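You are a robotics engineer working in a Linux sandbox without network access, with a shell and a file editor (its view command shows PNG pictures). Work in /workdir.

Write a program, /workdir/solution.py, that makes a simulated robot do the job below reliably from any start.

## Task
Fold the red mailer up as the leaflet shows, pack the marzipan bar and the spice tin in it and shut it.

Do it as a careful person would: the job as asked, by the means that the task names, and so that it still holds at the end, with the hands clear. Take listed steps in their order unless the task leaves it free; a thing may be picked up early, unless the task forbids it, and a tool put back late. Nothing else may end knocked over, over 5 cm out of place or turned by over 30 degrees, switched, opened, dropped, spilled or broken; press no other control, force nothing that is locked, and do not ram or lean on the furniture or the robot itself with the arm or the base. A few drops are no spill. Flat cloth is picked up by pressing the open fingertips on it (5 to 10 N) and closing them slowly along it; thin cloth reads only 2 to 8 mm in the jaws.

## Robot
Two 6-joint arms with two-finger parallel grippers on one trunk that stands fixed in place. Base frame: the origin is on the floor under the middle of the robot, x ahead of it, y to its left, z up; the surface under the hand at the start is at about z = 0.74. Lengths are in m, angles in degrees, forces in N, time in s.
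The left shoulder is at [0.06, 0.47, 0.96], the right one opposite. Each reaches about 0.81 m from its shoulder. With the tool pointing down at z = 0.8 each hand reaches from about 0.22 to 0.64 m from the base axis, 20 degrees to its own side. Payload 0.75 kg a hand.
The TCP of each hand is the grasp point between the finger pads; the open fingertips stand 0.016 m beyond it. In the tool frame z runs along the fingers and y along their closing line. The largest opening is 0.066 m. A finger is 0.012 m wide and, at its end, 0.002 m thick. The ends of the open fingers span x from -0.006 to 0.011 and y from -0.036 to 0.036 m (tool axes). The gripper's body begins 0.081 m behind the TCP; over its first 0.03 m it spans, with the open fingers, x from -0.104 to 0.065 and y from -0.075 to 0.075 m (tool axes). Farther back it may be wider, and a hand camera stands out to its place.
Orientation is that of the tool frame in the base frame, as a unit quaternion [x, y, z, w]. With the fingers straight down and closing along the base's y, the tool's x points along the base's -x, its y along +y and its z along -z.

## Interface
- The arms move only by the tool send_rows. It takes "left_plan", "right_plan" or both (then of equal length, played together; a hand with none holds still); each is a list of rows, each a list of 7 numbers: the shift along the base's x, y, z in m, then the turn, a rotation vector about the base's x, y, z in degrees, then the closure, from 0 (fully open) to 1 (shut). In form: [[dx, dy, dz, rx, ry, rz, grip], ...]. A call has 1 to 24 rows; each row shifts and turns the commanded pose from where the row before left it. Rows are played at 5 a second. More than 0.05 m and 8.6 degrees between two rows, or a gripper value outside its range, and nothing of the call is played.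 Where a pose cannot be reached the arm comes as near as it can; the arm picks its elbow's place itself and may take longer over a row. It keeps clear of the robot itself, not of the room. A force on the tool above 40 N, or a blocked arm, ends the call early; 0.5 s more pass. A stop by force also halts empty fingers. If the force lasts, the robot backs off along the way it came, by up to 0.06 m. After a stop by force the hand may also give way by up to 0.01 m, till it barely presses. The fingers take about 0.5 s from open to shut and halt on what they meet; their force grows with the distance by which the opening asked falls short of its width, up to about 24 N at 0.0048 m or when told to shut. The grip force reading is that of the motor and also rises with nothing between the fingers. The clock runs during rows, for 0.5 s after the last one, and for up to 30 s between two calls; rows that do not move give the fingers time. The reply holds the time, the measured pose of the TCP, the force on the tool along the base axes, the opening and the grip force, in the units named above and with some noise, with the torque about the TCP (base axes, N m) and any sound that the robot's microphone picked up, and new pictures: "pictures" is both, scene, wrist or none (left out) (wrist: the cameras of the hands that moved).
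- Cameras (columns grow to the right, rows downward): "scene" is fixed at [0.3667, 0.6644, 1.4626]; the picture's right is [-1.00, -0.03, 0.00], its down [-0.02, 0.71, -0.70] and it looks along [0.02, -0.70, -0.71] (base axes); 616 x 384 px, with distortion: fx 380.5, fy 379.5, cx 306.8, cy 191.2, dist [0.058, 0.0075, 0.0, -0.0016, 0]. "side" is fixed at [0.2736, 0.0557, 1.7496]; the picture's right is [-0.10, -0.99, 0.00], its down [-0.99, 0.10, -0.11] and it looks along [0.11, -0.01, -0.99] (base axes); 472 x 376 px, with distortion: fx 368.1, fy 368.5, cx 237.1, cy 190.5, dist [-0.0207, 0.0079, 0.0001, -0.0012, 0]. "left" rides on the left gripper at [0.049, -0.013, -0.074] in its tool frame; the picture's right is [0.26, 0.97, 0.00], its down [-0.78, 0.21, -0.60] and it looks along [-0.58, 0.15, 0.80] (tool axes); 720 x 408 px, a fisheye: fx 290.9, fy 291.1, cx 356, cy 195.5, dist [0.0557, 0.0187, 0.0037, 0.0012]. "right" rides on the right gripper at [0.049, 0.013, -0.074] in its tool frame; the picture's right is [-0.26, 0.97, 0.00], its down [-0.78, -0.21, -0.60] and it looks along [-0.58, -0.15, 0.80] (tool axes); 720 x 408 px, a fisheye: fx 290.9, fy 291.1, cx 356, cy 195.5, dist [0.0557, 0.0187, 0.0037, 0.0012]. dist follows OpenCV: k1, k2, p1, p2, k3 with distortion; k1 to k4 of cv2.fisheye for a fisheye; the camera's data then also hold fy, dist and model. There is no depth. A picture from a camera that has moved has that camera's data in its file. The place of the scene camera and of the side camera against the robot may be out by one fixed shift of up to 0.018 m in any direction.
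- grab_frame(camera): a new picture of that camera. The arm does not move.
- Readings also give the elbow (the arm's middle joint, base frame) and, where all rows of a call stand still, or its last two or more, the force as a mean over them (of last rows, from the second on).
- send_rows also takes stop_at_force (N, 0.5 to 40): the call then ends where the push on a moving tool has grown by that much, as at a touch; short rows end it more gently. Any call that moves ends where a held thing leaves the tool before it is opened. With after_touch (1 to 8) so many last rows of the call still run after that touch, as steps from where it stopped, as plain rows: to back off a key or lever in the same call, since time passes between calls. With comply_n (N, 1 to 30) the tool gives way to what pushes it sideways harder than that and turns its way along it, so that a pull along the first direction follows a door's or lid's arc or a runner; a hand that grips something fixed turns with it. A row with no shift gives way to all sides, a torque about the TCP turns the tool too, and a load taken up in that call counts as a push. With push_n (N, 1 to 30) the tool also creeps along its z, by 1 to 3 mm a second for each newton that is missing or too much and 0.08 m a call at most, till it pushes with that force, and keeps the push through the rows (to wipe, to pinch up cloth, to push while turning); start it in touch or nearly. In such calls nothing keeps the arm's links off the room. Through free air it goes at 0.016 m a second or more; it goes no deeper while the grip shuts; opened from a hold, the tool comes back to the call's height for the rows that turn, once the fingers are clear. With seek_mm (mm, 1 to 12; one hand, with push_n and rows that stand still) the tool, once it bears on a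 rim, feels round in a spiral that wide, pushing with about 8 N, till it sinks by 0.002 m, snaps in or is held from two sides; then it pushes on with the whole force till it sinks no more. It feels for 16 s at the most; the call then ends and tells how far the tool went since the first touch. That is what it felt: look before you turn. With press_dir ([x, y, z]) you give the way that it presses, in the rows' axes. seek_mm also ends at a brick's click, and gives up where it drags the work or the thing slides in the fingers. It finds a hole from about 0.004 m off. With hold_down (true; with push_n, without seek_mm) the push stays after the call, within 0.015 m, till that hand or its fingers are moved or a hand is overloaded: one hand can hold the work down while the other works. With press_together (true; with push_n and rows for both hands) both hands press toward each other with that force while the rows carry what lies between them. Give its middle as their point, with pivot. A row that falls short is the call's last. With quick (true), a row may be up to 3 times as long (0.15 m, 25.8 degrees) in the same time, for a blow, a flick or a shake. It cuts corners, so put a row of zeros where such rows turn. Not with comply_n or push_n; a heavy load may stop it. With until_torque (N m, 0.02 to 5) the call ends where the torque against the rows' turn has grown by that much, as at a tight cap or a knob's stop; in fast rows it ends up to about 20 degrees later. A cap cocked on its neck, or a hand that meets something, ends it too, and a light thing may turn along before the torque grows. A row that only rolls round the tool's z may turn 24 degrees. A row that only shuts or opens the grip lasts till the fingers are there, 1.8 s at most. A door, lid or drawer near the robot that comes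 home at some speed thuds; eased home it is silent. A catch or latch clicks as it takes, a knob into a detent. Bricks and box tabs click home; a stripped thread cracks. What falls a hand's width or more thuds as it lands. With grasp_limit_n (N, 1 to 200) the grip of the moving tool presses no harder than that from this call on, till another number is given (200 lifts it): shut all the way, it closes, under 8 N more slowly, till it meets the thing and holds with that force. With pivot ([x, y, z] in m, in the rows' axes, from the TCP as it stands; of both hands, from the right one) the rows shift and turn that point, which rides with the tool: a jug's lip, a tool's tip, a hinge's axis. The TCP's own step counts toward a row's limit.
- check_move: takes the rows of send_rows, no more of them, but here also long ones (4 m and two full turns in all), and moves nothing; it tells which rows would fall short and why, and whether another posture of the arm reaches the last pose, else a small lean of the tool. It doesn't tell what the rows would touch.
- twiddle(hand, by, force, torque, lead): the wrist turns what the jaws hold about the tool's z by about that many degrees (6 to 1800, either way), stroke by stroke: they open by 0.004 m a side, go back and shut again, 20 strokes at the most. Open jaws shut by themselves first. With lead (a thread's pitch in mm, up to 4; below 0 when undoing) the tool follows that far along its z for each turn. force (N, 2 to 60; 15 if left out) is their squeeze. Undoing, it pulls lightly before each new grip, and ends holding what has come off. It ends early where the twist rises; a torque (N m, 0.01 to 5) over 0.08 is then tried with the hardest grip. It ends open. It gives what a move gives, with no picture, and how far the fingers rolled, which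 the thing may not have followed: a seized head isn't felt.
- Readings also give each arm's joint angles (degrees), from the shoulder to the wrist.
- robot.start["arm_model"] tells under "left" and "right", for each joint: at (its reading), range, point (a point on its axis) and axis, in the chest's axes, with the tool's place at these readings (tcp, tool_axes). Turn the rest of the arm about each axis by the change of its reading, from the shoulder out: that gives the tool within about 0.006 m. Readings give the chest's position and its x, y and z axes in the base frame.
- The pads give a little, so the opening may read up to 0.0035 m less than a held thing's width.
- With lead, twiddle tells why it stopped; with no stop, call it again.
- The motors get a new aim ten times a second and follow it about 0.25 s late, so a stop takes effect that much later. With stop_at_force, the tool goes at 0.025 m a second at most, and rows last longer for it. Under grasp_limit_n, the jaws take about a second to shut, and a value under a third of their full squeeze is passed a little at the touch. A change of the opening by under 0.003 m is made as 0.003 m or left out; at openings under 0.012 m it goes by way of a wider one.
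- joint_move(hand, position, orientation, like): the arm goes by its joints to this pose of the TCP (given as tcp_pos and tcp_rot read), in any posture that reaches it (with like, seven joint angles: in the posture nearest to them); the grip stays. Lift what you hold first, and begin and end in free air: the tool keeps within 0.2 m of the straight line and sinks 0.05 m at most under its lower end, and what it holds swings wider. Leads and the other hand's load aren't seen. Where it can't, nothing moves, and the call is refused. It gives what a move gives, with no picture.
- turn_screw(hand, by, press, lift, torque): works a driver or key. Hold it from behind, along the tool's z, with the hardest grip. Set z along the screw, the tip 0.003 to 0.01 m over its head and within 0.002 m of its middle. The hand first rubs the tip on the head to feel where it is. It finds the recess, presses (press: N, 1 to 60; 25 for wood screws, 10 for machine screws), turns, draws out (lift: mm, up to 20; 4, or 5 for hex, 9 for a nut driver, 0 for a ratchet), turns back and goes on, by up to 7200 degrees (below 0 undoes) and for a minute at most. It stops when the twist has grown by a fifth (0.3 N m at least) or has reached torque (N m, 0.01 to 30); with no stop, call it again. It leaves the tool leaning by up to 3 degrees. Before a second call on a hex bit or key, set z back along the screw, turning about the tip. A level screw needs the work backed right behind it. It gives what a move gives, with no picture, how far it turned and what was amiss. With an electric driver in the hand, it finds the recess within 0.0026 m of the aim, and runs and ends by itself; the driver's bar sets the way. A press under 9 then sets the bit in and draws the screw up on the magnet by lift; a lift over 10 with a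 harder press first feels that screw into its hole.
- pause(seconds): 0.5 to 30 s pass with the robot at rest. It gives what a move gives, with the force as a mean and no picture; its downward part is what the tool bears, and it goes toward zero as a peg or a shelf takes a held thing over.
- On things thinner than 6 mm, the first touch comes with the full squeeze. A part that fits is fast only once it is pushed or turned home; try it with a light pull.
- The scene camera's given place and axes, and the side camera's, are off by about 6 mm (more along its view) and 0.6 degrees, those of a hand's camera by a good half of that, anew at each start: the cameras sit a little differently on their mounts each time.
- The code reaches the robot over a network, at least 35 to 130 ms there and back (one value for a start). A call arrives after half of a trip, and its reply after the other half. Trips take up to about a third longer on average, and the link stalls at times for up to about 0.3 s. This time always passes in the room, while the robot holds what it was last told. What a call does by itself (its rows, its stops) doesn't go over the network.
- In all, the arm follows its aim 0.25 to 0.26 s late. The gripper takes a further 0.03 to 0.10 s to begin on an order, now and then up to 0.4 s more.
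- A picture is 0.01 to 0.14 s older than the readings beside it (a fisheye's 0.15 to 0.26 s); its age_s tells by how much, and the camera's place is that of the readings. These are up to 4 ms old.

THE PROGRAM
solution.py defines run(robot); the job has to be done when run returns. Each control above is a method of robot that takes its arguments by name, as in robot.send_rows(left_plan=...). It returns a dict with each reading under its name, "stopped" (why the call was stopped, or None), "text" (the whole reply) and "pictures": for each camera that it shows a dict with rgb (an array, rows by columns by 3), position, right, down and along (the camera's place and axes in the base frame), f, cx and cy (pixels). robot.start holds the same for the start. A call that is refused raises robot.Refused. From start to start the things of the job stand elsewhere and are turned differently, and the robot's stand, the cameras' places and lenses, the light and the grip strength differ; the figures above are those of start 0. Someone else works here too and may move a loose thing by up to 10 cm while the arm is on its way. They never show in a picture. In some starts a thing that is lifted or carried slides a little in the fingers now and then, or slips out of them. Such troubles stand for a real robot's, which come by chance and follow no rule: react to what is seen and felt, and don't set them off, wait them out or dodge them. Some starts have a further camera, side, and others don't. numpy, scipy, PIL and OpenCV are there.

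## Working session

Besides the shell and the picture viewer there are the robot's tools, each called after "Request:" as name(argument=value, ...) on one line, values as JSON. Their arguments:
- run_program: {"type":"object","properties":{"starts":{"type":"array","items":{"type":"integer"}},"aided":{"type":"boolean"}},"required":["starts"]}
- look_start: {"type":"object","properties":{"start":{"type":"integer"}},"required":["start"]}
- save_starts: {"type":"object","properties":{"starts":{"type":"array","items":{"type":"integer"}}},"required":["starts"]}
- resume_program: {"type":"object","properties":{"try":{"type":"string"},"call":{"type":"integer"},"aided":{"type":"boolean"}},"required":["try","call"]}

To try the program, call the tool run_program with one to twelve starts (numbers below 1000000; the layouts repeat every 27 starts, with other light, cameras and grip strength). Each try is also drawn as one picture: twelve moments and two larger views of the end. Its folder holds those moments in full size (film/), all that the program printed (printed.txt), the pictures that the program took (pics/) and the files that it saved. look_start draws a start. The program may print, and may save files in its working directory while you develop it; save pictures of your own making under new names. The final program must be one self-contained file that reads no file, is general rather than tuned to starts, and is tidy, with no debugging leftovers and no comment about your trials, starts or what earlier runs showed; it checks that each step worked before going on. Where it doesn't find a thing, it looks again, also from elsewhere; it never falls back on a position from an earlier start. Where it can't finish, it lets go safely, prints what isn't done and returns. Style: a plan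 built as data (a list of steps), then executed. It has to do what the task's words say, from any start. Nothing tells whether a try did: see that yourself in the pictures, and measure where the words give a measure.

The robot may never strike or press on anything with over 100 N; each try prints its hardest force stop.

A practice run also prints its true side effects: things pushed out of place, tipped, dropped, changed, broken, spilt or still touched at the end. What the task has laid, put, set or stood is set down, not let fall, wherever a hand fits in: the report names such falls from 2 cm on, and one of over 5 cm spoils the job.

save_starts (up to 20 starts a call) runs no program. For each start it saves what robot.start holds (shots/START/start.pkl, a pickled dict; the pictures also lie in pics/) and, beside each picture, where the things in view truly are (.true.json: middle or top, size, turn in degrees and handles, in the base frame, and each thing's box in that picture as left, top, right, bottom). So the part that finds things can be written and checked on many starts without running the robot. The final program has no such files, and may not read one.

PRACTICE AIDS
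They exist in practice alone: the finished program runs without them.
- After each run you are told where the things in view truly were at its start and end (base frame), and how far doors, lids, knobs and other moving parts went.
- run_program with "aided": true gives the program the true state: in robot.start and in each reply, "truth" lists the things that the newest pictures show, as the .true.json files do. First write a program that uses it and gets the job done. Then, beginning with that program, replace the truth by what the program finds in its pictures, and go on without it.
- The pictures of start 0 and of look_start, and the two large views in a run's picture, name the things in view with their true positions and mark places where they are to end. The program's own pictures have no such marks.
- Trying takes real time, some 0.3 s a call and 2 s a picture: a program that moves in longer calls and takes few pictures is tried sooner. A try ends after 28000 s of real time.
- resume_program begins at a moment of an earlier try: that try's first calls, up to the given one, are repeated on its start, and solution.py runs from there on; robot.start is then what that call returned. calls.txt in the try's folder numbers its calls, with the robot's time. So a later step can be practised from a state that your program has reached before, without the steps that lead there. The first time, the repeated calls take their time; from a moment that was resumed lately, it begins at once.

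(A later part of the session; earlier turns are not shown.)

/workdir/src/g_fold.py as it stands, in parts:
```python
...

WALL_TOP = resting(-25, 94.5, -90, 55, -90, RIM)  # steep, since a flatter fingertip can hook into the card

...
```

```bash
cd /workdir; sed -i 's/WALL_TOP = resting(-25, 94.5, /WALL_TOP = resting(-25, 94, /' src/g_fold.py; cat src/[a-y]_*.py > solution.py; cp solution.py backup/final_v3.py; rm -rf backup/src_ctx14a; cp -r src backup/src_ctx14a; python3 -m py_compile solution.py; awk 'length>120' solution.py | wc -l; grep -n "open(\|pickle\|truth\|print(" solution.py; sed -n 1,40p solution.py; grep -n "#" solution.py | grep -v "# -----" | cut -c1-170
```

```text
0
1904:            print(f'{step.name}: {"; ".join(amiss)}')
1916:        print('Not done:', ', '.join(step.name for step in left_over))
1918:        print('The mailer is folded, packed and shut.')
"""Folds the red mailer from its flat blank, packs the spice tin and the marzipan bar in it and shuts it.

The hand cameras fit a model of the blank to what they see; that gives the mailer's place, the angles of its creases
and the arms' true geometry. PLAN, at the end, lists the steps; each is checked, and tried again if it has failed.
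"""
from collections import Counter
from contextlib import suppress
from copy import deepcopy

import cv2
import numpy as np
from scipy.ndimage import map_coordinates
from scipy.optimize import least_squares
from scipy.spatial.transform import Rotation

# Lengths are in mm and angles in degrees; a pose is a 4 x 4 matrix.
HANDS = ('left', 'right')
TABLE = 740.0
EASEL = 630.0  # nothing of the leaflet's easel stands nearer than this
X, Y, Z = np.eye(3)
RAD = np.pi / 180


def sin(a):
    return np.sin(np.radians(a))


def cos(a):
    return np.cos(np.radians(a))


def unit(v):
    v = np.asarray(v, float)
    return v / (np.linalg.norm(v, axis=-1, keepdims=True) + 1e-12)


def shift(v):
    pose = np.eye(4)
    pose[:3, 3] = v
    return pose
16:# Lengths are in mm and angles in degrees; a pose is a 4 x 4 matrix.
19:EASEL = 630.0  # nothing of the leaflet's easel stands nearer than this
145:# Its own axes: x from the floor's middle toward the lid, y to the left, z up from the table.
148:RIM = 66.3  # the height of a finished side wall
278:FINGER = ((16, (-1, 9.3), 0, 2), (4, (-5.3, 11), 0.5, 9), (-55, (-30, 25), 3, 29), (-75, (-30, 25), 3, 30))  # z, x, y
282:COARSE = 3  # searches work on pictures this much smaller
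388:    # Per arm: joint offsets, the base's shift and tilt, link lengths, the camera's turn and shift, its lens, edge bias.
780:STIFFNESS = np.array([1.3, 4.3, 3.8, 1.1, 1.0, 0.15])  # N m a degree
782:DECK = np.array([203.0, 0, 832])  # the upper front edge of what the arms stand on
784:               for up in range(5) for near in range(3)), key=np.linalg.norm)  # ways round what lies between two poses
865:        self.failures = 0  # how often the present step has failed
1090:# Poses and forces are written for the left hand and the left side, in the mailer's axes.
1092:LOWER = np.array([4.0, FULL_OPENING / 2, 16])  # the tip of the open hand's lower finger
1606:WALL_TOP = resting(-25, 94, -90, 55, -90, RIM)  # steep, since a flatter fingertip can hook into the card
```

Request:
run_program(starts=[54,55,56,57,58,59,60,61,62,63,64,65])

```text
start 54: the program ran to its end; ended at 1361 s after 748 calls; force stops 0; side effects: none; picture: runs/069_start54/film.png
truly, at the start (base frame, m): red mailer middle [0.317, 0.01, 0.741], turned -112.0 degrees; marzipan bar middle [0.408, 0.322, 0.749], turned -23.0 degrees; red mailer inside top [0.321, 0.008, 0.743], turned -112.0 degrees; spice tin middle [0.473, -0.269, 0.749], turned -147.0 degrees; red mailer left inner wall middle [0.393, 0.194, 0.741], turned to 0.0 degrees (shut 90.0, open 0.0); red mailer left wall top middle [0.38, 0.162, 0.741], turned to 0.0 degrees (shut 90.0, open 0.0); red mailer left outer wall middle [0.367, 0.13, 0.741], turned to -0.0 degrees (shut 90.0, open 0.0); red mailer left back ear middle [0.443, 0.088, 0.741], turned to 0.0 degrees (shut 90.0, open 0.0); red mailer left front ear middle [0.283, 0.154, 0.741], turned to -0.0 degrees (shut 90.0, open 0.0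); red mailer left lid wing middle [0.521, 0.045, 0.741], turned to 0.0 degrees (shut 90.0, open 0.0); red mailer right outer wall middle [0.268, -0.11, 0.741], turned to -0.0 degrees (shut 90.0, open 0.0); red mailer right wall top middle [0.254, -0.143, 0.741], turned to 0.0 degrees (shut 90.0, open 0.0); red mailer right inner wall middle [0.241, -0.174, 0.741], turned to 0.0 degrees (shut 90.0, open 0.0); red mailer right back ear middle [0.352, -0.134, 0.741], turned to 0.0 degrees (shut 90.0, open 0.0); red mailer right front ear middle [0.191, -0.068, 0.741], turned to -0.0 degrees (shut 90.0, open 0.0); red mailer back wall middle [0.399, -0.024, 0.741], turned to -0.0 degrees (shut 90.0, open 0.0)
truly, at the end (base frame, m): red mailer middle [0.402, 0.002, 0.741], turned -90.0 degrees; marzipan bar middle [0.409, 0.005, 0.77], turned -91.0 degrees; red mailer inside top [0.406, 0.002, 0.743], turned -90.0 degrees; spice tin middle [0.406, 0.003, 0.752], turned -179.0 degrees; red mailer right wall top middle [0.401, -0.093, 0.804], turned to 91.5 degrees (shut 90.0, open 0.0); red mailer left wall top middle [0.403, 0.098, 0.805], turned to 89.7 degrees (shut 90.0, open 0.0); red mailer right outer wall middle [0.401, -0.096, 0.773], turned to 89.6 degrees (shut 90.0, open 0.0); red mailer left outer wall middle [0.403, 0.101, 0.773], turned to 89.6 degrees (shut 90.0, open 0.0); red mailer right front ear middle [0.369, -0.092, 0.772], turned to 89.5 degrees (shut 90.0, open 0.0); red mailer right inner wall middle [0.401, -0.089, 0.773], turned to 88.1 degrees (shut 90.0, open 0.0); red mailer left front ear middle [0.371, 0.098, 0.772], turned to 89.5 degrees (shut 90.0, open 0.0); red mailer left inner wall middle [0.402, 0.094, 0.774], turned to 89.6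 degrees (shut 90.0, open 0.0); red mailer left back ear middle [0.433, 0.097, 0.771], turned to 89.5 degrees (shut 90.0, open 0.0); red mailer right lid wing middle [0.402, -0.083, 0.779], turned to 93.4 degrees (shut 90.0, open 0.0); red mailer left lid wing middle [0.403, 0.088, 0.779], turned to 94.0 degrees (shut 90.0, open 0.0); red mailer lid middle [0.402, 0.002, 0.802], turned to 91.2 degrees (shut 90.0, open 0.0)
truly, parts that move: red mailer left inner wall turns from 90 (shut) to 0 (open) degrees: 0 at the start, -0.1 to 113 on the way, 89.6 at the end; red mailer left wall top turns from 90 (shut) to 0 (open) degrees: 0 at the start, 0 to 110.4 on the way, 89.7 at the end; red mailer left outer wall turns from 90 (shut) to 0 (open) degrees: -0 at the start, -0.1 to 90.4 on the way, 89.6 at the end; red mailer left back ear turns from 90 (shut) to 0 (open) degrees: 0 at the start, -19.7 to 165 on the way, 89.5 at the end; red mailer left front ear turns from 90 (shut) to 0 (open) degrees: -0 at the start, -14.3 to 167.1 on the way, 89.5 at the end; red mailer left lid wing turns from 90 (shut) to 0 (open) degrees: 0 at the start, 0 to 159.8 on the way, 94 at the end; red mailer right outer wall turns from 90 (shut) to 0 (open) degrees: -0 at the start, -0 to 90.8 on the way, 89.6 at the end; red mailer right wall top turns from 90 (shut) to 0 (open) degrees: 0 at the start, 0 to 106.1 on the way, 91.5 at the end
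The mailer is folded, packed and shut.

start 55: the program ran to its end; ended at 1407 s after 746 calls; force stops 0; side effects: none; picture: runs/069_start55/film.png
truly, at the start (base frame, m): red mailer middle [0.327, 0.06, 0.741], turned -57.0 degrees; marzipan bar middle [0.321, 0.303, 0.749], turned 7.0 degrees; red mailer inside top [0.331, 0.062, 0.743], turned -57.0 degrees; spice tin middle [0.476, -0.29, 0.749], turned -137.0 degrees; red mailer right front ear middle [0.321, -0.088, 0.741], turned to -0.0 degrees (shut 90.0, open 0.0); red mailer right outer wall middle [0.399, -0.049, 0.741], turned to -0.0 degrees (shut 90.0, open 0.0); red mailer right wall top middle [0.418, -0.078, 0.741], turned to 0.0 degrees (shut 90.0, open 0.0); red mailer right inner wall middle [0.437, -0.106, 0.741], turned to 0.0 degrees (shut 90.0, open 0.0); red mailer left back ear middle [0.333, 0.208, 0.741], turned to 0.0 degrees (shut 90.0, open 0.0); red mailer front wall middle [0.254, 0.011, 0.741], turned to 0.0 degrees (shut 90.0, open 0.0); red mailer left lid wing middle [0.412, 0.248, 0.741], turned to 0.0 degrees (shut 90.0, open 0.0); red mailer back wall middle [0.401, 0.108, 0.741], turned to -0.0 degrees (shut 90.0, open 0.0); red mailer right back ear middle [0.466, 0.008, 0.741], turned to 0.0 degrees (shut 90.0, open 0.0); red mailer left outer wall middle [0.256, 0.168, 0.741], turned to -0.0 degrees (shut 90.0, open 0.0); red mailer lid middle [0.473, 0.156, 0.741], turned to -0.0 degrees (shut 90.0, open 0.0); red mailer left wall top middle [0.236, 0.197, 0.741], turned to 0.0 degrees (shut 90.0, open 0.0)
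truly, at the end (base frame, m): red mailer middle [0.397, -0.002, 0.741], turned -91.0 degrees; marzipan bar middle [0.404, -0.002, 0.77], turned -91.0 degrees; spice tin middle [0.4, -0.002, 0.752], turned 179.0 degrees; red mailer right wall top middle [0.395, -0.098, 0.805], turned to 82.4 degrees (shut 90.0, open 0.0); red mailer left wall top middle [0.399, 0.093, 0.805], turned to 88.4 degrees (shut 90.0, open 0.0); red mailer right outer wall middle [0.395, -0.101, 0.773], turned to 89.6 degrees (shut 90.0, open 0.0); red mailer right front ear middle [0.363, -0.097, 0.772], turned to 89.5 degrees (shut 90.0, open 0.0); red mailer right inner wall middle [0.395, -0.094, 0.774], turned to 96.9 degrees (shut 90.0, open 0.0); red mailer left outer wall middle [0.399, 0.096, 0.773], turned to 89.6 degrees (shut 90.0, open 0.0); red mailer right lid wing middle [0.396, -0.087, 0.779], turned to 95.3 degrees (shut 90.0, open 0.0); red mailer left front ear middle [0.367, 0.093, 0.772], turned to 89.5 degrees (shut 90.0, open 0.0); red mailer left inner wall middle [0.398, 0.089, 0.774], turned to 90.9 degrees (shut 90.0, open 0.0); red mailer left back ear middle [0.429, 0.092, 0.771], turned to 89.5 degrees (shut 90.0, open 0.0); red mailer left lid wing middle [0.399, 0.083, 0.779], turned to 93.8 degrees (shut 90.0, open 0.0); red mailer lid middle [0.397, -0.002, 0.802], turned to 91.3 degrees (shut 90.0, open 0.0); red mailer tuck flap middle [0.343, -0.001, 0.772], turned to 88.3 degrees (shut 90.0, open 0.0)
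truly, parts that move: red mailer right front ear turns from 90 (shut) to 0 (open) degrees: -0 at the start, -19.5 to 160.3 on the way, 89.5 at the end; red mailer right outer wall turns from 90 (shut) to 0 (open) degrees: -0 at the start, -0.1 to 90.7 on the way, 89.6 at the end; red mailer right wall top turns from 90 (shut) to 0 (open) degrees: 0 at the start, 0 to 109 on the way, 82.4 at the end; red mailer right inner wall turns from 90 (shut) to 0 (open) degrees: 0 at the start, -0.1 to 111.2 on the way, 96.9 at the end; red mailer left back ear turns from 90 (shut) to 0 (open) degrees: 0 at the start, -22.9 to 165.7 on the way, 89.5 at the end; red mailer front wall turns from 90 (shut) to 0 (open) degrees: 0 at the start, 0 to 143.4 on the way, 89.3 at the end; red mailer left lid wing turns from 90 (shut) to 0 (open) degrees: 0 at the start, 0 to 159 on the way, 93.8 at the end; red mailer back wall turns from 90 (shut) to 0 (open) degrees: -0 at the start, -0 to 146.1 on the way, 91.2 at the end
The mailer is folded, packed and shut.

start 56: the program ran to its end; ended at 1378 s after 739 calls; force stops 0; side effects: none; picture: runs/069_start56/film.png
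truly, at the start (base frame, m): red mailer middle [0.359, -0.001, 0.741], turned -89.0 degrees; marzipan bar middle [0.412, 0.305, 0.749], turned 13.0 degrees; red mailer inside top [0.363, -0.001, 0.743], turned -89.0 degrees; spice tin middle [0.264, -0.357, 0.749], turned 166.0 degrees; red mailer right inner wall middle [0.362, -0.2, 0.741], turned to 0.0 degrees (shut 90.0, open 0.0); red mailer right wall top middle [0.361, -0.166, 0.741], turned to 0.0 degrees (shut 90.0, open 0.0); red mailer right outer wall middle [0.361, -0.131, 0.741], turned to -0.0 degrees (shut 90.0, open 0.0); red mailer left outer wall middle [0.357, 0.129, 0.741], turned to -0.0 degrees (shut 90.0, open 0.0); red mailer right front ear middle [0.274, -0.122, 0.741], turned to -0.0 degrees (shut 90.0, open 0.0); red mailer right back ear middle [0.447, -0.12, 0.741], turned to 0.0 degrees (shut 90.0, open 0.0); red mailer left wall top middle [0.356, 0.164, 0.741], turned to 0.0 degrees (shut 90.0, open 0.0); red mailer left front ear middle [0.27, 0.117, 0.741], turned to -0.0 degrees (shut 90.0, open 0.0); red mailer left inner wall middle [0.356, 0.198, 0.741], turned to 0.0 degrees (shut 90.0, open 0.0); red mailer left back ear middle [0.444, 0.12, 0.741], turned to 0.0 degrees (shut 90.0, open 0.0); red mailer front wall middle [0.271, -0.003, 0.741], turned to 0.0 degrees (shut 90.0, open 0.0); red mailer back wall middle [0.447, 0.0, 0.741], turned to -0.0 degrees (shut 90.0, open 0.0)
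truly, at the end (base frame, m): red mailer middle [0.4, -0.001, 0.741], turned -91.0 degrees; marzipan bar middle [0.406, -0.001, 0.77], turned 89.0 degrees; red mailer inside top [0.404, -0.001, 0.743], turned -91.0 degrees; spice tin middle [0.402, -0.003, 0.752], turned 178.0 degrees; red mailer right wall top middle [0.398, -0.096, 0.804], turned to 94.6 degrees (shut 90.0, open 0.0); red mailer left wall top middle [0.402, 0.094, 0.804], turned to 93.8 degrees (shut 90.0, open 0.0); red mailer right outer wall middle [0.398, -0.1, 0.773], turned to 89.6 degrees (shut 90.0, open 0.0); red mailer left outer wall middle [0.402, 0.097, 0.773], turned to 89.6 degrees (shut 90.0, open 0.0); red mailer right front ear middle [0.366, -0.096, 0.772], turned to 89.5 degrees (shut 90.0, open 0.0); red mailer right back ear middle [0.429, -0.097, 0.771], turned to 89.5 degrees (shut 90.0, open 0.0); red mailer right inner wall middle [0.398, -0.093, 0.773], turned to 84.7 degrees (shut 90.0, open 0.0); red mailer left front ear middle [0.37, 0.094, 0.772], turned to 89.5 degrees (shut 90.0, open 0.0); red mailer left inner wall middle [0.402, 0.09, 0.773], turned to 85.5 degrees (shut 90.0, open 0.0); red mailer left back ear middle [0.433, 0.093, 0.771], turned to 89.5 degrees (shut 90.0, open 0.0); red mailer right lid wing middle [0.399, -0.087, 0.779], turned to 92.6 degrees (shut 90.0, open 0.0); red mailer left lid wing middle [0.403, 0.085, 0.779], turned to 92.9 degrees (shut 90.0, open 0.0)
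truly, parts that move: red mailer right inner wall turns from 90 (shut) to 0 (open) degrees: 0 at the start, 0 to 110.6 on the way, 84.7 at the end; red mailer right wall top turns from 90 (shut) to 0 (open) degrees: 0 at the start, 0 to 110.7 on the way, 94.6 at the end; red mailer right outer wall turns from 90 (shut) to 0 (open) degrees: -0 at the start, -0.1 to 90.7 on the way, 89.6 at the end; red mailer left outer wall turns from 90 (shut) to 0 (open) degrees: -0 at the start, -0.1 to 90.4 on the way, 89.6 at the end; red mailer right front ear turns from 90 (shut) to 0 (open) degrees: -0 at the start, -20.6 to 162.6 on the way, 89.5 at the end; red mailer right back ear turns from 90 (shut) to 0 (open) degrees: 0 at the start, -7.9 to 162 on the way, 89.5 at the end; red mailer left wall top turns from 90 (shut) to 0 (open) degrees: 0 at the start, 0 to 105.2 on the way, 93.8 at the end; red mailer left front ear turns from 90 (shut) to 0 (open) degrees: -0 at the start, -20.6 to 166.3 on the way, 89.5 at the end
The mailer is folded, packed and shut.

start 57: the program ran to its end; ended at 1365 s after 738 calls; force stops 0; side effects: none; picture: runs/069_start57/film.png
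truly, at the start (base frame, m): red mailer middle [0.352, -0.029, 0.741], turned -80.0 degrees; marzipan bar middle [0.394, 0.363, 0.749], turned 15.0 degrees; red mailer inside top [0.356, -0.028, 0.743], turned -80.0 degrees; spice tin middle [0.302, -0.307, 0.749], turned -133.0 degrees; red mailer left back ear middle [0.417, 0.104, 0.741], turned to 0.0 degrees (shut 90.0, open 0.0); red mailer left wall top middle [0.324, 0.134, 0.741], turned to 0.0 degrees (shut 90.0, open 0.0); red mailer left inner wall middle [0.318, 0.167, 0.741], turned to 0.0 degrees (shut 90.0, open 0.0); red mailer left outer wall middle [0.33, 0.099, 0.741], turned to -0.0 degrees (shut 90.0, open 0.0); red mailer left lid wing middle [0.505, 0.11, 0.741], turned to 0.0 degrees (shut 90.0, open 0.0); red mailer right wall top middle [0.381, -0.191, 0.741], turned to 0.0 degrees (shut 90.0, open 0.0); red mailer right outer wall middle [0.375, -0.157, 0.741], turned to -0.0 degrees (shut 90.0, open 0.0); red mailer right inner wall middle [0.387, -0.225, 0.741], turned to 0.0 degrees (shut 90.0, open 0.0); red mailer left front ear middle [0.246, 0.074, 0.741], turned to -0.0 degrees (shut 90.0, open 0.0); red mailer right front ear middle [0.288, -0.162, 0.741], turned to -0.0 degrees (shut 90.0, open 0.0); red mailer right back ear middle [0.458, -0.132, 0.741], turned to 0.0 degrees (shut 90.0, open 0.0); red mailer back wall middle [0.439, -0.014, 0.741], turned to -0.0 degrees (shut 90.0, open 0.0)
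truly, at the end (base frame, m): red mailer middle [0.397, -0.001, 0.741], turned -88.0 degrees; marzipan bar middle [0.399, -0.001, 0.77], turned 91.0 degrees; red mailer inside top [0.401, -0.001, 0.743], turned -88.0 degrees; spice tin middle [0.398, -0.005, 0.752], turned -179.0 degrees; red mailer left wall top middle [0.394, 0.094, 0.804], turned to 94.2 degrees (shut 90.0, open 0.0); red mailer right wall top middle [0.4, -0.096, 0.804], turned to 93.6 degrees (shut 90.0, open 0.0); red mailer right outer wall middle [0.4, -0.099, 0.773], turned to 89.6 degrees (shut 90.0, open 0.0); red mailer left outer wall middle [0.393, 0.098, 0.773], turned to 89.6 degrees (shut 90.0, open 0.0); red mailer right front ear middle [0.368, -0.097, 0.772], turned to 89.6 degrees (shut 90.0, open 0.0); red mailer left front ear middle [0.362, 0.093, 0.772], turned to 89.5 degrees (shut 90.0, open 0.0); red mailer left back ear middle [0.424, 0.095, 0.771], turned to 89.5 degrees (shut 90.0, open 0.0); red mailer right inner wall middle [0.4, -0.092, 0.773], turned to 85.8 degrees (shut 90.0, open 0.0); red mailer left inner wall middle [0.394, 0.091, 0.773], turned to 85.2 degrees (shut 90.0, open 0.0); red mailer right back ear middle [0.431, -0.095, 0.771], turned to 89.5 degrees (shut 90.0, open 0.0); red mailer right lid wing middle [0.401, -0.085, 0.779], turned to 95.4 degrees (shut 90.0, open 0.0); red mailer lid middle [0.397, -0.001, 0.802], turned to 91.3 degrees (shut 90.0, open 0.0)
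truly, parts that move: red mailer left back ear turns from 90 (shut) to 0 (open) degrees: 0 at the start, -22.8 to 163.5 on the way, 89.5 at the end; red mailer left wall top turns from 90 (shut) to 0 (open) degrees: 0 at the start, 0 to 105.5 on the way, 94.2 at the end; red mailer left inner wall turns from 90 (shut) to 0 (open) degrees: 0 at the start, -0.1 to 113.5 on the way, 85.2 at the end; red mailer left outer wall turns from 90 (shut) to 0 (open) degrees: -0 at the start, -0.1 to 90.5 on the way, 89.6 at the end; red mailer left lid wing turns from 90 (shut) to 0 (open) degrees: 0 at the start, 0 to 157.7 on the way, 92.9 at the end; red mailer right wall top turns from 90 (shut) to 0 (open) degrees: 0 at the start, 0 to 105.3 on the way, 93.6 at the end; red mailer right outer wall turns from 90 (shut) to 0 (open) degrees: -0 at the start, -0 to 90.6 on the way, 89.6 at the end; red mailer right inner wall turns from 90 (shut) to 0 (open) degrees: 0 at the start, 0 to 112.9 on the way, 85.8 at the end
The mailer is folded, packed and shut.

start 58: the program ran to its end; ended at 1353 s after 737 calls; force stops 0; side effects: none; picture: runs/069_start58/film.png
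truly, at the start (base frame, m): red mailer middle [0.294, 0.008, 0.741], turned -108.0 degrees; marzipan bar middle [0.45, 0.382, 0.749], turned -37.0 degrees; red mailer inside top [0.298, 0.007, 0.743], turned -108.0 degrees; spice tin middle [0.297, -0.356, 0.749], turned -135.0 degrees; red mailer right back ear middle [0.339, -0.133, 0.741], turned to 0.0 degrees (shut 90.0, open 0.0); red mailer left outer wall middle [0.335, 0.131, 0.741], turned to -0.0 degrees (shut 90.0, open 0.0); red mailer left wall top middle [0.346, 0.164, 0.741], turned to 0.0 degrees (shut 90.0, open 0.0); red mailer left inner wall middle [0.357, 0.197, 0.741], turned to 0.0 degrees (shut 90.0, open 0.0); red mailer right outer wall middle [0.254, -0.116, 0.741], turned to -0.0 degrees (shut 90.0, open 0.0); red mailer left front ear middle [0.25, 0.149, 0.741], turned to -0.0 degrees (shut 90.0, open 0.0); red mailer right wall top middle [0.243, -0.149, 0.741], turned to 0.0 degrees (shut 90.0, open 0.0); red mailer right lid wing middle [0.426, -0.152, 0.741], turned to 0.0 degrees (shut 90.0, open 0.0); red mailer back wall middle [0.378, -0.02, 0.741], turned to -0.0 degrees (shut 90.0, open 0.0); red mailer right inner wall middle [0.232, -0.181, 0.741], turned to 0.0 degrees (shut 90.0, open 0.0); red mailer left back ear middle [0.414, 0.095, 0.741], turned to 0.0 degrees (shut 90.0, open 0.0); red mailer lid middle [0.46, -0.047, 0.741], turned to -0.0 degrees (shut 90.0, open 0.0)
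truly, at the end (base frame, m): red mailer middle [0.413, -0.002, 0.741], turned -92.0 degrees; marzipan bar middle [0.419, 0.0, 0.77], turned -92.0 degrees; red mailer inside top [0.417, -0.003, 0.743], turned -92.0 degrees; spice tin middle [0.415, -0.006, 0.752], turned 0.0 degrees; red mailer left wall top middle [0.416, 0.093, 0.804], turned to 94.0 degrees (shut 90.0, open 0.0); red mailer right wall top middle [0.41, -0.098, 0.804], turned to 93.0 degrees (shut 90.0, open 0.0); red mailer left outer wall middle [0.416, 0.096, 0.773], turned to 89.6 degrees (shut 90.0, open 0.0); red mailer right outer wall middle [0.41, -0.101, 0.773], turned to 89.6 degrees (shut 90.0, open 0.0); red mailer right front ear middle [0.378, -0.096, 0.772], turned to 89.5 degrees (shut 90.0, open 0.0); red mailer left front ear middle [0.384, 0.094, 0.772], turned to 89.5 degrees (shut 90.0, open 0.0); red mailer left back ear middle [0.447, 0.092, 0.771], turned to 89.5 degrees (shut 90.0, open 0.0); red mailer left inner wall middle [0.416, 0.089, 0.773], turned to 85.4 degrees (shut 90.0, open 0.0); red mailer right inner wall middle [0.41, -0.094, 0.773], turned to 86.3 degrees (shut 90.0, open 0.0); red mailer right back ear middle [0.441, -0.098, 0.771], turned to 89.5 degrees (shut 90.0, open 0.0); red mailer left lid wing middle [0.417, 0.083, 0.779], turned to 92.6 degrees (shut 90.0, open 0.0); red mailer right lid wing middle [0.411, -0.088, 0.779], turned to 93.2 degrees (shut 90.0, open 0.0)
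truly, parts that move: red mailer right back ear turns from 90 (shut) to 0 (open) degrees: 0 at the start, -8.9 to 161.9 on the way, 89.5 at the end; red mailer left outer wall turns from 90 (shut) to 0 (open) degrees: -0 at the start, -0.1 to 90.5 on the way, 89.6 at the end; red mailer left wall top turns from 90 (shut) to 0 (open) degrees: 0 at the start, 0 to 103.8 on the way, 94 at the end; red mailer left inner wall turns from 90 (shut) to 0 (open) degrees: 0 at the start, -0.1 to 110.3 on the way, 85.4 at the end; red mailer right outer wall turns from 90 (shut) to 0 (open) degrees: -0 at the start, -0 to 90.6 on the way, 89.6 at the end; red mailer left front ear turns from 90 (shut) to 0 (open) degrees: -0 at the start, -17.5 to 168.6 on the way, 89.5 at the end; red mailer right wall top turns from 90 (shut) to 0 (open) degrees: 0 at the start, 0 to 105.4 on the way, 93 at the end; red mailer right lid wing turns from 90 (shut) to 0 (open) degrees: 0 at the start, 0 to 158.4 on the way, 93.2 at the end
The mailer is folded, packed and shut.

start 59: the program ran to its end; ended at 1449 s after 784 calls; force stops 0; side effects: none; picture: runs/069_start59/film.png
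truly, at the start (base frame, m): red mailer middle [0.318, -0.026, 0.741], turned -97.0 degrees; marzipan bar middle [0.429, 0.366, 0.749], turned -17.0 degrees; red mailer inside top [0.322, -0.026, 0.743], turned -97.0 degrees; spice tin middle [0.494, -0.296, 0.749], turned 163.0 degrees; red mailer left inner wall middle [0.341, 0.172, 0.741], turned to 0.0 degrees (shut 90.0, open 0.0); red mailer left wall top middle [0.337, 0.138, 0.741], turned to 0.0 degrees (shut 90.0, open 0.0); red mailer left outer wall middle [0.333, 0.103, 0.741], turned to -0.0 degrees (shut 90.0, open 0.0); red mailer right back ear middle [0.389, -0.155, 0.741], turned to 0.0 degrees (shut 90.0, open 0.0); red mailer left back ear middle [0.418, 0.083, 0.741], turned to 0.0 degrees (shut 90.0, open 0.0); red mailer right wall top middle [0.298, -0.189, 0.741], turned to 0.0 degrees (shut 90.0, open 0.0); red mailer right inner wall middle [0.294, -0.223, 0.741], turned to 0.0 degrees (shut 90.0, open 0.0); red mailer right outer wall middle [0.302, -0.155, 0.741], turned to -0.0 degrees (shut 90.0, open 0.0); red mailer right lid wing middle [0.478, -0.156, 0.741], turned to 0.0 degrees (shut 90.0, open 0.0); red mailer left front ear middle [0.246, 0.104, 0.741], turned to -0.0 degrees (shut 90.0, open 0.0); red mailer left lid wing middle [0.504, 0.063, 0.741], turned to 0.0 degrees (shut 90.0, open 0.0); red mailer back wall middle [0.405, -0.036, 0.741], turned to -0.0 degrees (shut 90.0, open 0.0)
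truly, at the end (base frame, m): red mailer middle [0.404, 0.004, 0.741], turned -91.0 degrees; marzipan bar middle [0.411, 0.004, 0.77], turned -91.0 degrees; red mailer inside top [0.408, 0.004, 0.743], turned -91.0 degrees; spice tin middle [0.408, 0.002, 0.752], turned -180.0 degrees; red mailer right wall top middle [0.403, -0.091, 0.804], turned to 93.1 degrees (shut 90.0, open 0.0); red mailer left wall top middle [0.405, 0.099, 0.804], turned to 93.6 degrees (shut 90.0, open 0.0); red mailer right outer wall middle [0.403, -0.095, 0.773], turned to 89.6 degrees (shut 90.0, open 0.0); red mailer left outer wall middle [0.405, 0.102, 0.773], turned to 89.6 degrees (shut 90.0, open 0.0); red mailer right front ear middle [0.371, -0.091, 0.772], turned to 89.5 degrees (shut 90.0, open 0.0); red mailer right inner wall middle [0.403, -0.087, 0.773], turned to 86.2 degrees (shut 90.0, open 0.0); red mailer right back ear middle [0.434, -0.092, 0.771], turned to 89.5 degrees (shut 90.0, open 0.0); red mailer left front ear middle [0.373, 0.099, 0.772], turned to 89.8 degrees (shut 90.0, open 0.0); red mailer left inner wall middle [0.405, 0.095, 0.773], turned to 85.7 degrees (shut 90.0, open 0.0); red mailer left back ear middle [0.436, 0.099, 0.771], turned to 90.0 degrees (shut 90.0, open 0.0); red mailer right lid wing middle [0.404, -0.081, 0.779], turned to 94.7 degrees (shut 90.0, open 0.0); red mailer left lid wing middle [0.406, 0.09, 0.779], turned to 92.1 degrees (shut 90.0, open 0.0)
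truly, parts that move: red mailer left inner wall turns from 90 (shut) to 0 (open) degrees: 0 at the start, -0.1 to 105.5 on the way, 85.7 at the end; red mailer left wall top turns from 90 (shut) to 0 (open) degrees: 0 at the start, 0 to 104.5 on the way, 93.6 at the end; red mailer left outer wall turns from 90 (shut) to 0 (open) degrees: -0 at the start, -0.1 to 90.5 on the way, 89.6 at the end; red mailer right back ear turns from 90 (shut) to 0 (open) degrees: 0 at the start, -9.4 to 161.7 on the way, 89.5 at the end; red mailer left back ear turns from 90 (shut) to 0 (open) degrees: 0 at the start, -22.6 to 165 on the way, 90 at the end; red mailer right wall top turns from 90 (shut) to 0 (open) degrees: 0 at the start, 0 to 104.1 on the way, 93.1 at the end; red mailer right inner wall turns from 90 (shut) to 0 (open) degrees: 0 at the start, 0 to 111.5 on the way, 86.2 at the end; red mailer right outer wall turns from 90 (shut) to 0 (open) degrees: -0 at the start, -0 to 90.4 on the way, 89.6 at the end
set the marzipan bar aside: the fingers have lost their hold
The mailer is folded, packed and shut.

start 60: the program ran to its end; ended at 1329 s after 713 calls; force stops 0; side effects: none; picture: runs/069_start60/film.png
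truly, at the start (base frame, m): red mailer middle [0.335, 0.011, 0.741], turned -84.0 degrees; marzipan bar middle [0.344, 0.32, 0.749], turned -40.0 degrees; red mailer inside top [0.339, 0.011, 0.743], turned -84.0 degrees; spice tin middle [0.406, -0.344, 0.749], turned -148.0 degrees; red mailer left back ear middle [0.409, 0.139, 0.741], turned to 0.0 degrees (shut 90.0, open 0.0); red mailer left wall top middle [0.318, 0.175, 0.741], turned to 0.0 degrees (shut 90.0, open 0.0); red mailer left outer wall middle [0.322, 0.14, 0.741], turned to -0.0 degrees (shut 90.0, open 0.0); red mailer left inner wall middle [0.315, 0.209, 0.741], turned to 0.0 degrees (shut 90.0, open 0.0); red mailer left lid wing middle [0.498, 0.138, 0.741], turned to 0.0 degrees (shut 90.0, open 0.0); red mailer right wall top middle [0.351, -0.153, 0.741], turned to 0.0 degrees (shut 90.0, open 0.0); red mailer right outer wall middle [0.348, -0.119, 0.741], turned to -0.0 degrees (shut 90.0, open 0.0); red mailer right inner wall middle [0.355, -0.187, 0.741], turned to 0.0 degrees (shut 90.0, open 0.0); red mailer right front ear middle [0.261, -0.117, 0.741], turned to -0.0 degrees (shut 90.0, open 0.0); red mailer left front ear middle [0.237, 0.121, 0.741], turned to -0.0 degrees (shut 90.0, open 0.0); red mailer back wall middle [0.423, 0.02, 0.741], turned to -0.0 degrees (shut 90.0, open 0.0); red mailer right back ear middle [0.433, -0.1, 0.741], turned to 0.0 degrees (shut 90.0, open 0.0)
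truly, at the end (base frame, m): red mailer middle [0.402, -0.001, 0.741], turned -91.0 degrees; marzipan bar middle [0.409, -0.004, 0.77], turned -92.0 degrees; red mailer inside top [0.406, -0.002, 0.743], turned -91.0 degrees; spice tin middle [0.403, -0.005, 0.752], turned 180.0 degrees; red mailer right wall top middle [0.401, -0.097, 0.804], turned to 93.6 degrees (shut 90.0, open 0.0); red mailer left wall top middle [0.403, 0.094, 0.804], turned to 93.8 degrees (shut 90.0, open 0.0); red mailer right outer wall middle [0.4, -0.1, 0.773], turned to 89.6 degrees (shut 90.0, open 0.0); red mailer left outer wall middle [0.403, 0.097, 0.773], turned to 89.6 degrees (shut 90.0, open 0.0); red mailer left front ear middle [0.371, 0.094, 0.772], turned to 90.0 degrees (shut 90.0, open 0.0); red mailer right front ear middle [0.369, -0.096, 0.772], turned to 89.5 degrees (shut 90.0, open 0.0); red mailer right inner wall middle [0.401, -0.093, 0.773], turned to 85.7 degrees (shut 90.0, open 0.0); red mailer left inner wall middle [0.403, 0.09, 0.773], turned to 85.6 degrees (shut 90.0, open 0.0); red mailer left back ear middle [0.434, 0.093, 0.771], turned to 90.0 degrees (shut 90.0, open 0.0); red mailer left lid wing middle [0.404, 0.085, 0.779], turned to 92.0 degrees (shut 90.0, open 0.0); red mailer right lid wing middle [0.402, -0.086, 0.779], turned to 95.1 degrees (shut 90.0, open 0.0); red mailer lid middle [0.402, -0.001, 0.802], turned to 91.5 degrees (shut 90.0, open 0.0)
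truly, parts that move: red mailer left back ear turns from 90 (shut) to 0 (open) degrees: 0 at the start, -25.4 to 164.8 on the way, 90 at the end; red mailer left wall top turns from 90 (shut) to 0 (open) degrees: 0 at the start, 0 to 105.9 on the way, 93.8 at the end; red mailer left outer wall turns from 90 (shut) to 0 (open) degrees: -0 at the start, -0.1 to 90.4 on the way, 89.6 at the end; red mailer left inner wall turns from 90 (shut) to 0 (open) degrees: 0 at the start, -0.1 to 112.9 on the way, 85.6 at the end; red mailer left lid wing turns from 90 (shut) to 0 (open) degrees: 0 at the start, 0 to 156.2 on the way, 92 at the end; red mailer right wall top turns from 90 (shut) to 0 (open) degrees: 0 at the start, 0 to 105.7 on the way, 93.6 at the end; red mailer right outer wall turns from 90 (shut) to 0 (open) degrees: -0 at the start, -0.1 to 90.6 on the way, 89.6 at the end; red mailer right inner wall turns from 90 (shut) to 0 (open) degrees: 0 at the start, 0 to 111.7 on the way, 85.7 at the end
The mailer is folded, packed and shut.

start 61: the program ran to its end; ended at 1376 s after 743 calls; force stops 0; side effects: none; picture: runs/069_start61/film.png
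truly, at the start (base frame, m): red mailer middle [0.325, 0.012, 0.741], turned -103.0 degrees; marzipan bar middle [0.474, 0.358, 0.749], turned -26.0 degrees; red mailer inside top [0.329, 0.011, 0.743], turned -103.0 degrees; spice tin middle [0.499, -0.32, 0.749], turned 155.0 degrees; red mailer right back ear middle [0.382, -0.125, 0.741], turned to 0.0 degrees (shut 90.0, open 0.0); red mailer right lid wing middle [0.47, -0.135, 0.741], turned to 0.0 degrees (shut 90.0, open 0.0); red mailer right outer wall middle [0.296, -0.114, 0.741], turned to -0.0 degrees (shut 90.0, open 0.0); red mailer right wall top middle [0.288, -0.148, 0.741], turned to 0.0 degrees (shut 90.0, open 0.0); red mailer right inner wall middle [0.28, -0.182, 0.741], turned to 0.0 degrees (shut 90.0, open 0.0); red mailer back wall middle [0.411, -0.008, 0.741], turned to -0.0 degrees (shut 90.0, open 0.0); red mailer lid middle [0.495, -0.028, 0.741], turned to -0.0 degrees (shut 90.0, open 0.0); red mailer right front ear middle [0.214, -0.085, 0.741], turned to -0.0 degrees (shut 90.0, open 0.0); red mailer left inner wall middle [0.371, 0.206, 0.741], turned to 0.0 degrees (shut 90.0, open 0.0); red mailer left wall top middle [0.363, 0.173, 0.741], turned to 0.0 degrees (shut 90.0, open 0.0); red mailer tuck flap middle [0.576, -0.047, 0.741], turned to -0.0 degrees (shut 90.0, open 0.0); red mailer left outer wall middle [0.355, 0.139, 0.741], turned to -0.0 degrees (shut 90.0, open 0.0)
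truly, at the end (base frame, m): red mailer middle [0.398, 0.002, 0.741], turned -91.0 degrees; marzipan bar middle [0.405, 0.0, 0.77], turned -91.0 degrees; red mailer inside top [0.402, 0.002, 0.743], turned -91.0 degrees; spice tin middle [0.401, 0.002, 0.752], turned 179.0 degrees; red mailer left wall top middle [0.4, 0.097, 0.804], turned to 94.4 degrees (shut 90.0, open 0.0); red mailer right wall top middle [0.397, -0.093, 0.804], turned to 93.6 degrees (shut 90.0, open 0.0); red mailer left outer wall middle [0.4, 0.1, 0.773], turned to 89.6 degrees (shut 90.0, open 0.0); red mailer right outer wall middle [0.396, -0.097, 0.773], turned to 89.6 degrees (shut 90.0, open 0.0); red mailer left front ear middle [0.368, 0.098, 0.772], turned to 89.5 degrees (shut 90.0, open 0.0); red mailer left back ear middle [0.431, 0.097, 0.771], turned to 89.5 degrees (shut 90.0, open 0.0); red mailer left inner wall middle [0.4, 0.093, 0.773], turned to 85.0 degrees (shut 90.0, open 0.0); red mailer right front ear middle [0.365, -0.093, 0.772], turned to 89.5 degrees (shut 90.0, open 0.0); red mailer right inner wall middle [0.397, -0.089, 0.773], turned to 85.7 degrees (shut 90.0, open 0.0); red mailer left lid wing middle [0.401, 0.087, 0.779], turned to 93.7 degrees (shut 90.0, open 0.0); red mailer right lid wing middle [0.398, -0.084, 0.779], turned to 91.7 degrees (shut 90.0, open 0.0); red mailer lid middle [0.399, 0.002, 0.802], turned to 91.3 degrees (shut 90.0, open 0.0)
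truly, parts that move: red mailer right back ear turns from 90 (shut) to 0 (open) degrees: 0 at the start, -11.6 to 161.6 on the way, 89.5 at the end; red mailer right lid wing turns from 90 (shut) to 0 (open) degrees: 0 at the start, 0 to 156.5 on the way, 91.7 at the end; red mailer right outer wall turns from 90 (shut) to 0 (open) degrees: -0 at the start, -0 to 90.5 on the way, 89.6 at the end; red mailer right wall top turns from 90 (shut) to 0 (open) degrees: 0 at the start, 0 to 103.1 on the way, 93.6 at the end; red mailer right inner wall turns from 90 (shut) to 0 (open) degrees: 0 at the start, 0 to 111.1 on the way, 85.7 at the end; red mailer back wall turns from 90 (shut) to 0 (open) degrees: -0 at the start, -0 to 147.1 on the way, 91.2 at the end; red mailer lid turns from 90 (shut) to 0 (open) degrees: -0 at the start, -5 to 91.3 on the way, 91.3 at the end; red mailer right front ear turns from 90 (shut) to 0 (open) degrees: -0 at the start, -12.2 to 163.2 on the way, 89.5 at the end
The mailer is folded, packed and shut.

start 62: the program ran to its end; ended at 1359 s after 734 calls; force stops 0; side effects: none; picture: runs/069_start62/film.png
truly, at the start (base frame, m): red mailer middle [0.368, -0.014, 0.741], turned -86.0 degrees; marzipan bar middle [0.297, 0.315, 0.749], turned 19.0 degrees; red mailer inside top [0.372, -0.014, 0.743], turned -86.0 degrees; spice tin middle [0.44, -0.371, 0.749], turned 150.0 degrees; red mailer right wall top middle [0.38, -0.179, 0.741], turned to 0.0 degrees (shut 90.0, open 0.0); red mailer right inner wall middle [0.382, -0.213, 0.741], turned to 0.0 degrees (shut 90.0, open 0.0); red mailer right outer wall middle [0.377, -0.144, 0.741], turned to -0.0 degrees (shut 90.0, open 0.0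); red mailer left outer wall middle [0.359, 0.115, 0.741], turned to -0.0 degrees (shut 90.0, open 0.0); red mailer left wall top middle [0.357, 0.15, 0.741], turned to 0.0 degrees (shut 90.0, open 0.0); red mailer left front ear middle [0.273, 0.099, 0.741], turned to -0.0 degrees (shut 90.0, open 0.0); red mailer right front ear middle [0.29, -0.14, 0.741], turned to -0.0 degrees (shut 90.0, open 0.0); red mailer right back ear middle [0.463, -0.128, 0.741], turned to 0.0 degrees (shut 90.0, open 0.0); red mailer left inner wall middle [0.354, 0.184, 0.741], turned to 0.0 degrees (shut 90.0, open 0.0); red mailer left back ear middle [0.446, 0.112, 0.741], turned to 0.0 degrees (shut 90.0, open 0.0); red mailer front wall middle [0.281, -0.02, 0.741], turned to 0.0 degrees (shut 90.0, open 0.0); red mailer back wall middle [0.456, -0.008, 0.741], turned to -0.0 degrees (shut 90.0, open 0.0)
truly, at the end (base frame, m): red mailer middle [0.404, 0.005, 0.741], turned -91.0 degrees; marzipan bar middle [0.411, 0.007, 0.77], turned -91.0 degrees; red mailer inside top [0.408, 0.005, 0.743], turned -91.0 degrees; spice tin middle [0.409, 0.003, 0.752], turned 180.0 degrees; red mailer right wall top middle [0.403, -0.09, 0.804], turned to 93.5 degrees (shut 90.0, open 0.0); red mailer left wall top middle [0.405, 0.1, 0.804], turned to 93.9 degrees (shut 90.0, open 0.0); red mailer right outer wall middle [0.403, -0.094, 0.773], turned to 89.6 degrees (shut 90.0, open 0.0); red mailer left outer wall middle [0.405, 0.103, 0.773], turned to 89.6 degrees (shut 90.0, open 0.0); red mailer right front ear middle [0.372, -0.09, 0.772], turned to 89.5 degrees (shut 90.0, open 0.0); red mailer right back ear middle [0.434, -0.091, 0.771], turned to 89.5 degrees (shut 90.0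, open 0.0); red mailer right inner wall middle [0.403, -0.087, 0.773], turned to 85.9 degrees (shut 90.0, open 0.0); red mailer left front ear middle [0.373, 0.1, 0.772], turned to 89.5 degrees (shut 90.0, open 0.0); red mailer left back ear middle [0.436, 0.1, 0.771], turned to 89.5 degrees (shut 90.0, open 0.0); red mailer left inner wall middle [0.405, 0.096, 0.773], turned to 85.4 degrees (shut 90.0, open 0.0); red mailer right lid wing middle [0.404, -0.08, 0.779], turned to 95.3 degrees (shut 90.0, open 0.0); red mailer left lid wing middle [0.406, 0.091, 0.779], turned to 92.2 degrees (shut 90.0, open 0.0)
truly, parts that move: red mailer right wall top turns from 90 (shut) to 0 (open) degrees: 0 at the start, 0 to 104.6 on the way, 93.5 at the end; red mailer right inner wall turns from 90 (shut) to 0 (open) degrees: 0 at the start, 0 to 110.5 on the way, 85.9 at the end; red mailer right outer wall turns from 90 (shut) to 0 (open) degrees: -0 at the start, -0 to 90.6 on the way, 89.6 at the end; red mailer left outer wall turns from 90 (shut) to 0 (open) degrees: -0 at the start, -0.1 to 90.5 on the way, 89.6 at the end; red mailer left wall top turns from 90 (shut) to 0 (open) degrees: 0 at the start, 0 to 107.5 on the way, 93.9 at the end; red mailer left front ear turns from 90 (shut) to 0 (open) degrees: -0 at the start, -17.2 to 165.3 on the way, 89.5 at the end; red mailer right front ear turns from 90 (shut) to 0 (open) degrees: -0 at the start, -17.2 to 158.6 on the way, 89.5 at the end; red mailer right back ear turns from 90 (shut) to 0 (open) degrees: 0 at the start, -9.4 to 162 on the way, 89.5 at the end
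The mailer is folded, packed and shut.

start 63: the program ran to its end; ended at 1421 s after 754 calls; force stops 0; side effects: none; picture: runs/069_start63/film.png
truly, at the start (base frame, m): red mailer middle [0.357, -0.051, 0.741], turned -81.0 degrees; marzipan bar middle [0.482, 0.229, 0.749], turned 23.0 degrees; red mailer inside top [0.36, -0.05, 0.743], turned -81.0 degrees; spice tin middle [0.288, -0.376, 0.749], turned 177.0 degrees; red mailer right inner wall middle [0.388, -0.247, 0.741], turned to 0.0 degrees (shut 90.0, open 0.0); red mailer right wall top middle [0.383, -0.213, 0.741], turned to 0.0 degrees (shut 90.0, open 0.0); red mailer right outer wall middle [0.377, -0.179, 0.741], turned to -0.0 degrees (shut 90.0, open 0.0); red mailer right back ear middle [0.461, -0.155, 0.741], turned to 0.0 degrees (shut 90.0, open 0.0); red mailer right front ear middle [0.29, -0.183, 0.741], turned to -0.0 degrees (shut 90.0, open 0.0); red mailer right lid wing middle [0.547, -0.132, 0.741], turned to 0.0 degrees (shut 90.0, open 0.0); red mailer back wall middle [0.444, -0.036, 0.741], turned to -0.0 degrees (shut 90.0, open 0.0); red mailer left front ear middle [0.252, 0.054, 0.741], turned to -0.0 degrees (shut 90.0, open 0.0); red mailer left outer wall middle [0.336, 0.078, 0.741], turned to -0.0 degrees (shut 90.0, open 0.0); red mailer front wall middle [0.27, -0.065, 0.741], turned to 0.0 degrees (shut 90.0, open 0.0); red mailer left wall top middle [0.33, 0.112, 0.741], turned to 0.0 degrees (shut 90.0, open 0.0); red mailer left inner wall middle [0.325, 0.146, 0.741], turned to 0.0 degrees (shut 90.0, open 0.0)
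truly, at the end (base frame, m): red mailer middle [0.405, -0.004, 0.741], turned -91.0 degrees; marzipan bar middle [0.411, -0.002, 0.77], turned 89.0 degrees; red mailer inside top [0.409, -0.004, 0.743], turned -91.0 degrees; spice tin middle [0.408, -0.005, 0.752], turned -180.0 degrees; red mailer right wall top middle [0.404, -0.099, 0.804], turned to 93.6 degrees (shut 90.0, open 0.0); red mailer left wall top middle [0.406, 0.091, 0.804], turned to 93.9 degrees (shut 90.0, open 0.0); red mailer right outer wall middle [0.404, -0.102, 0.773], turned to 89.6 degrees (shut 90.0, open 0.0); red mailer left outer wall middle [0.406, 0.095, 0.773], turned to 89.6 degrees (shut 90.0, open 0.0); red mailer right front ear middle [0.372, -0.098, 0.772], turned to 89.5 degrees (shut 90.0, open 0.0); red mailer right back ear middle [0.435, -0.099, 0.771], turned to 89.5 degrees (shut 90.0, open 0.0); red mailer right inner wall middle [0.404, -0.095, 0.773], turned to 85.8 degrees (shut 90.0, open 0.0); red mailer left front ear middle [0.374, 0.092, 0.772], turned to 90.0 degrees (shut 90.0, open 0.0); red mailer right lid wing middle [0.405, -0.089, 0.779], turned to 94.0 degrees (shut 90.0, open 0.0); red mailer left inner wall middle [0.406, 0.088, 0.773], turned to 85.5 degrees (shut 90.0, open 0.0); red mailer left back ear middle [0.437, 0.091, 0.771], turned to 90.0 degrees (shut 90.0, open 0.0); red mailer left lid wing middle [0.407, 0.082, 0.779], turned to 92.0 degrees (shut 90.0, open 0.0)
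truly, parts that move: red mailer right inner wall turns from 90 (shut) to 0 (open) degrees: 0 at the start, 0 to 112 on the way, 85.8 at the end; red mailer right wall top turns from 90 (shut) to 0 (open) degrees: 0 at the start, 0 to 104.4 on the way, 93.6 at the end; red mailer right outer wall turns from 90 (shut) to 0 (open) degrees: -0 at the start, -0 to 90.6 on the way, 89.6 at the end; red mailer right back ear turns from 90 (shut) to 0 (open) degrees: 0 at the start, -9.4 to 161.4 on the way, 89.5 at the end; red mailer right front ear turns from 90 (shut) to 0 (open) degrees: -0 at the start, -18.1 to 160.9 on the way, 89.5 at the end; red mailer right lid wing turns from 90 (shut) to 0 (open) degrees: 0 at the start, 0 to 159.5 on the way, 94 at the end; red mailer back wall turns from 90 (shut) to 0 (open) degrees: -0 at the start, -0 to 146 on the way, 91.2 at the end; red mailer left front ear turns from 90 (shut) to 0 (open) degrees: -0 at the start, -18.1 to 167.5 on the way, 90 at the end
The mailer is folded, packed and shut.

start 64: the program ran to its end; ended at 1395 s after 745 calls; force stops 0; side effects: none; picture: runs/069_start64/film.png
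truly, at the start (base frame, m): red mailer middle [0.327, -0.044, 0.741], turned -55.0 degrees; marzipan bar middle [0.398, 0.317, 0.749], turned -20.0 degrees; red mailer inside top [0.33, -0.041, 0.743], turned -55.0 degrees; spice tin middle [0.261, -0.329, 0.749], turned -158.0 degrees; red mailer left back ear middle [0.329, 0.104, 0.741], turned to 0.0 degrees (shut 90.0, open 0.0); red mailer right front ear middle [0.324, -0.192, 0.741], turned to -0.0 degrees (shut 90.0, open 0.0); red mailer left lid wing middle [0.407, 0.147, 0.741], turned to 0.0 degrees (shut 90.0, open 0.0); red mailer right outer wall middle [0.401, -0.15, 0.741], turned to -0.0 degrees (shut 90.0, open 0.0); red mailer left outer wall middle [0.252, 0.063, 0.741], turned to -0.0 degrees (shut 90.0, open 0.0); red mailer front wall middle [0.255, -0.094, 0.741], turned to 0.0 degrees (shut 90.0, open 0.0); red mailer left wall top middle [0.232, 0.091, 0.741], turned to 0.0 degrees (shut 90.0, open 0.0); red mailer right wall top middle [0.421, -0.179, 0.741], turned to 0.0 degrees (shut 90.0, open 0.0); red mailer left inner wall middle [0.213, 0.119, 0.741], turned to 0.0 degrees (shut 90.0, open 0.0); red mailer back wall middle [0.399, 0.007, 0.741], turned to -0.0 degrees (shut 90.0, open 0.0); red mailer right inner wall middle [0.441, -0.207, 0.741], turned to 0.0 degrees (shut 90.0, open 0.0); red mailer lid middle [0.47, 0.056, 0.741], turned to -0.0 degrees (shut 90.0, open 0.0)
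truly, at the end (base frame, m): red mailer middle [0.404, 0.0, 0.741], turned -90.0 degrees; marzipan bar middle [0.411, 0.001, 0.77], turned -90.0 degrees; red mailer inside top [0.408, 0.0, 0.743], turned -90.0 degrees; spice tin middle [0.405, -0.002, 0.752], turned 0.0 degrees; red mailer right wall top middle [0.404, -0.095, 0.804], turned to 93.5 degrees (shut 90.0, open 0.0); red mailer left wall top middle [0.404, 0.095, 0.804], turned to 93.3 degrees (shut 90.0, open 0.0); red mailer right outer wall middle [0.404, -0.099, 0.773], turned to 89.6 degrees (shut 90.0, open 0.0); red mailer left outer wall middle [0.404, 0.098, 0.773], turned to 89.6 degrees (shut 90.0, open 0.0); red mailer right front ear middle [0.372, -0.095, 0.772], turned to 89.6 degrees (shut 90.0, open 0.0); red mailer left front ear middle [0.372, 0.095, 0.772], turned to 89.5 degrees (shut 90.0, open 0.0); red mailer right inner wall middle [0.404, -0.091, 0.773], turned to 85.8 degrees (shut 90.0, open 0.0); red mailer left inner wall middle [0.404, 0.091, 0.773], turned to 86.1 degrees (shut 90.0, open 0.0); red mailer left back ear middle [0.435, 0.095, 0.771], turned to 89.5 degrees (shut 90.0, open 0.0); red mailer left lid wing middle [0.405, 0.086, 0.779], turned to 92.0 degrees (shut 90.0, open 0.0); red mailer right lid wing middle [0.405, -0.085, 0.779], turned to 95.0 degrees (shut 90.0, open 0.0); red mailer lid middle [0.404, 0.0, 0.802], turned to 91.3 degrees (shut 90.0, open 0.0)
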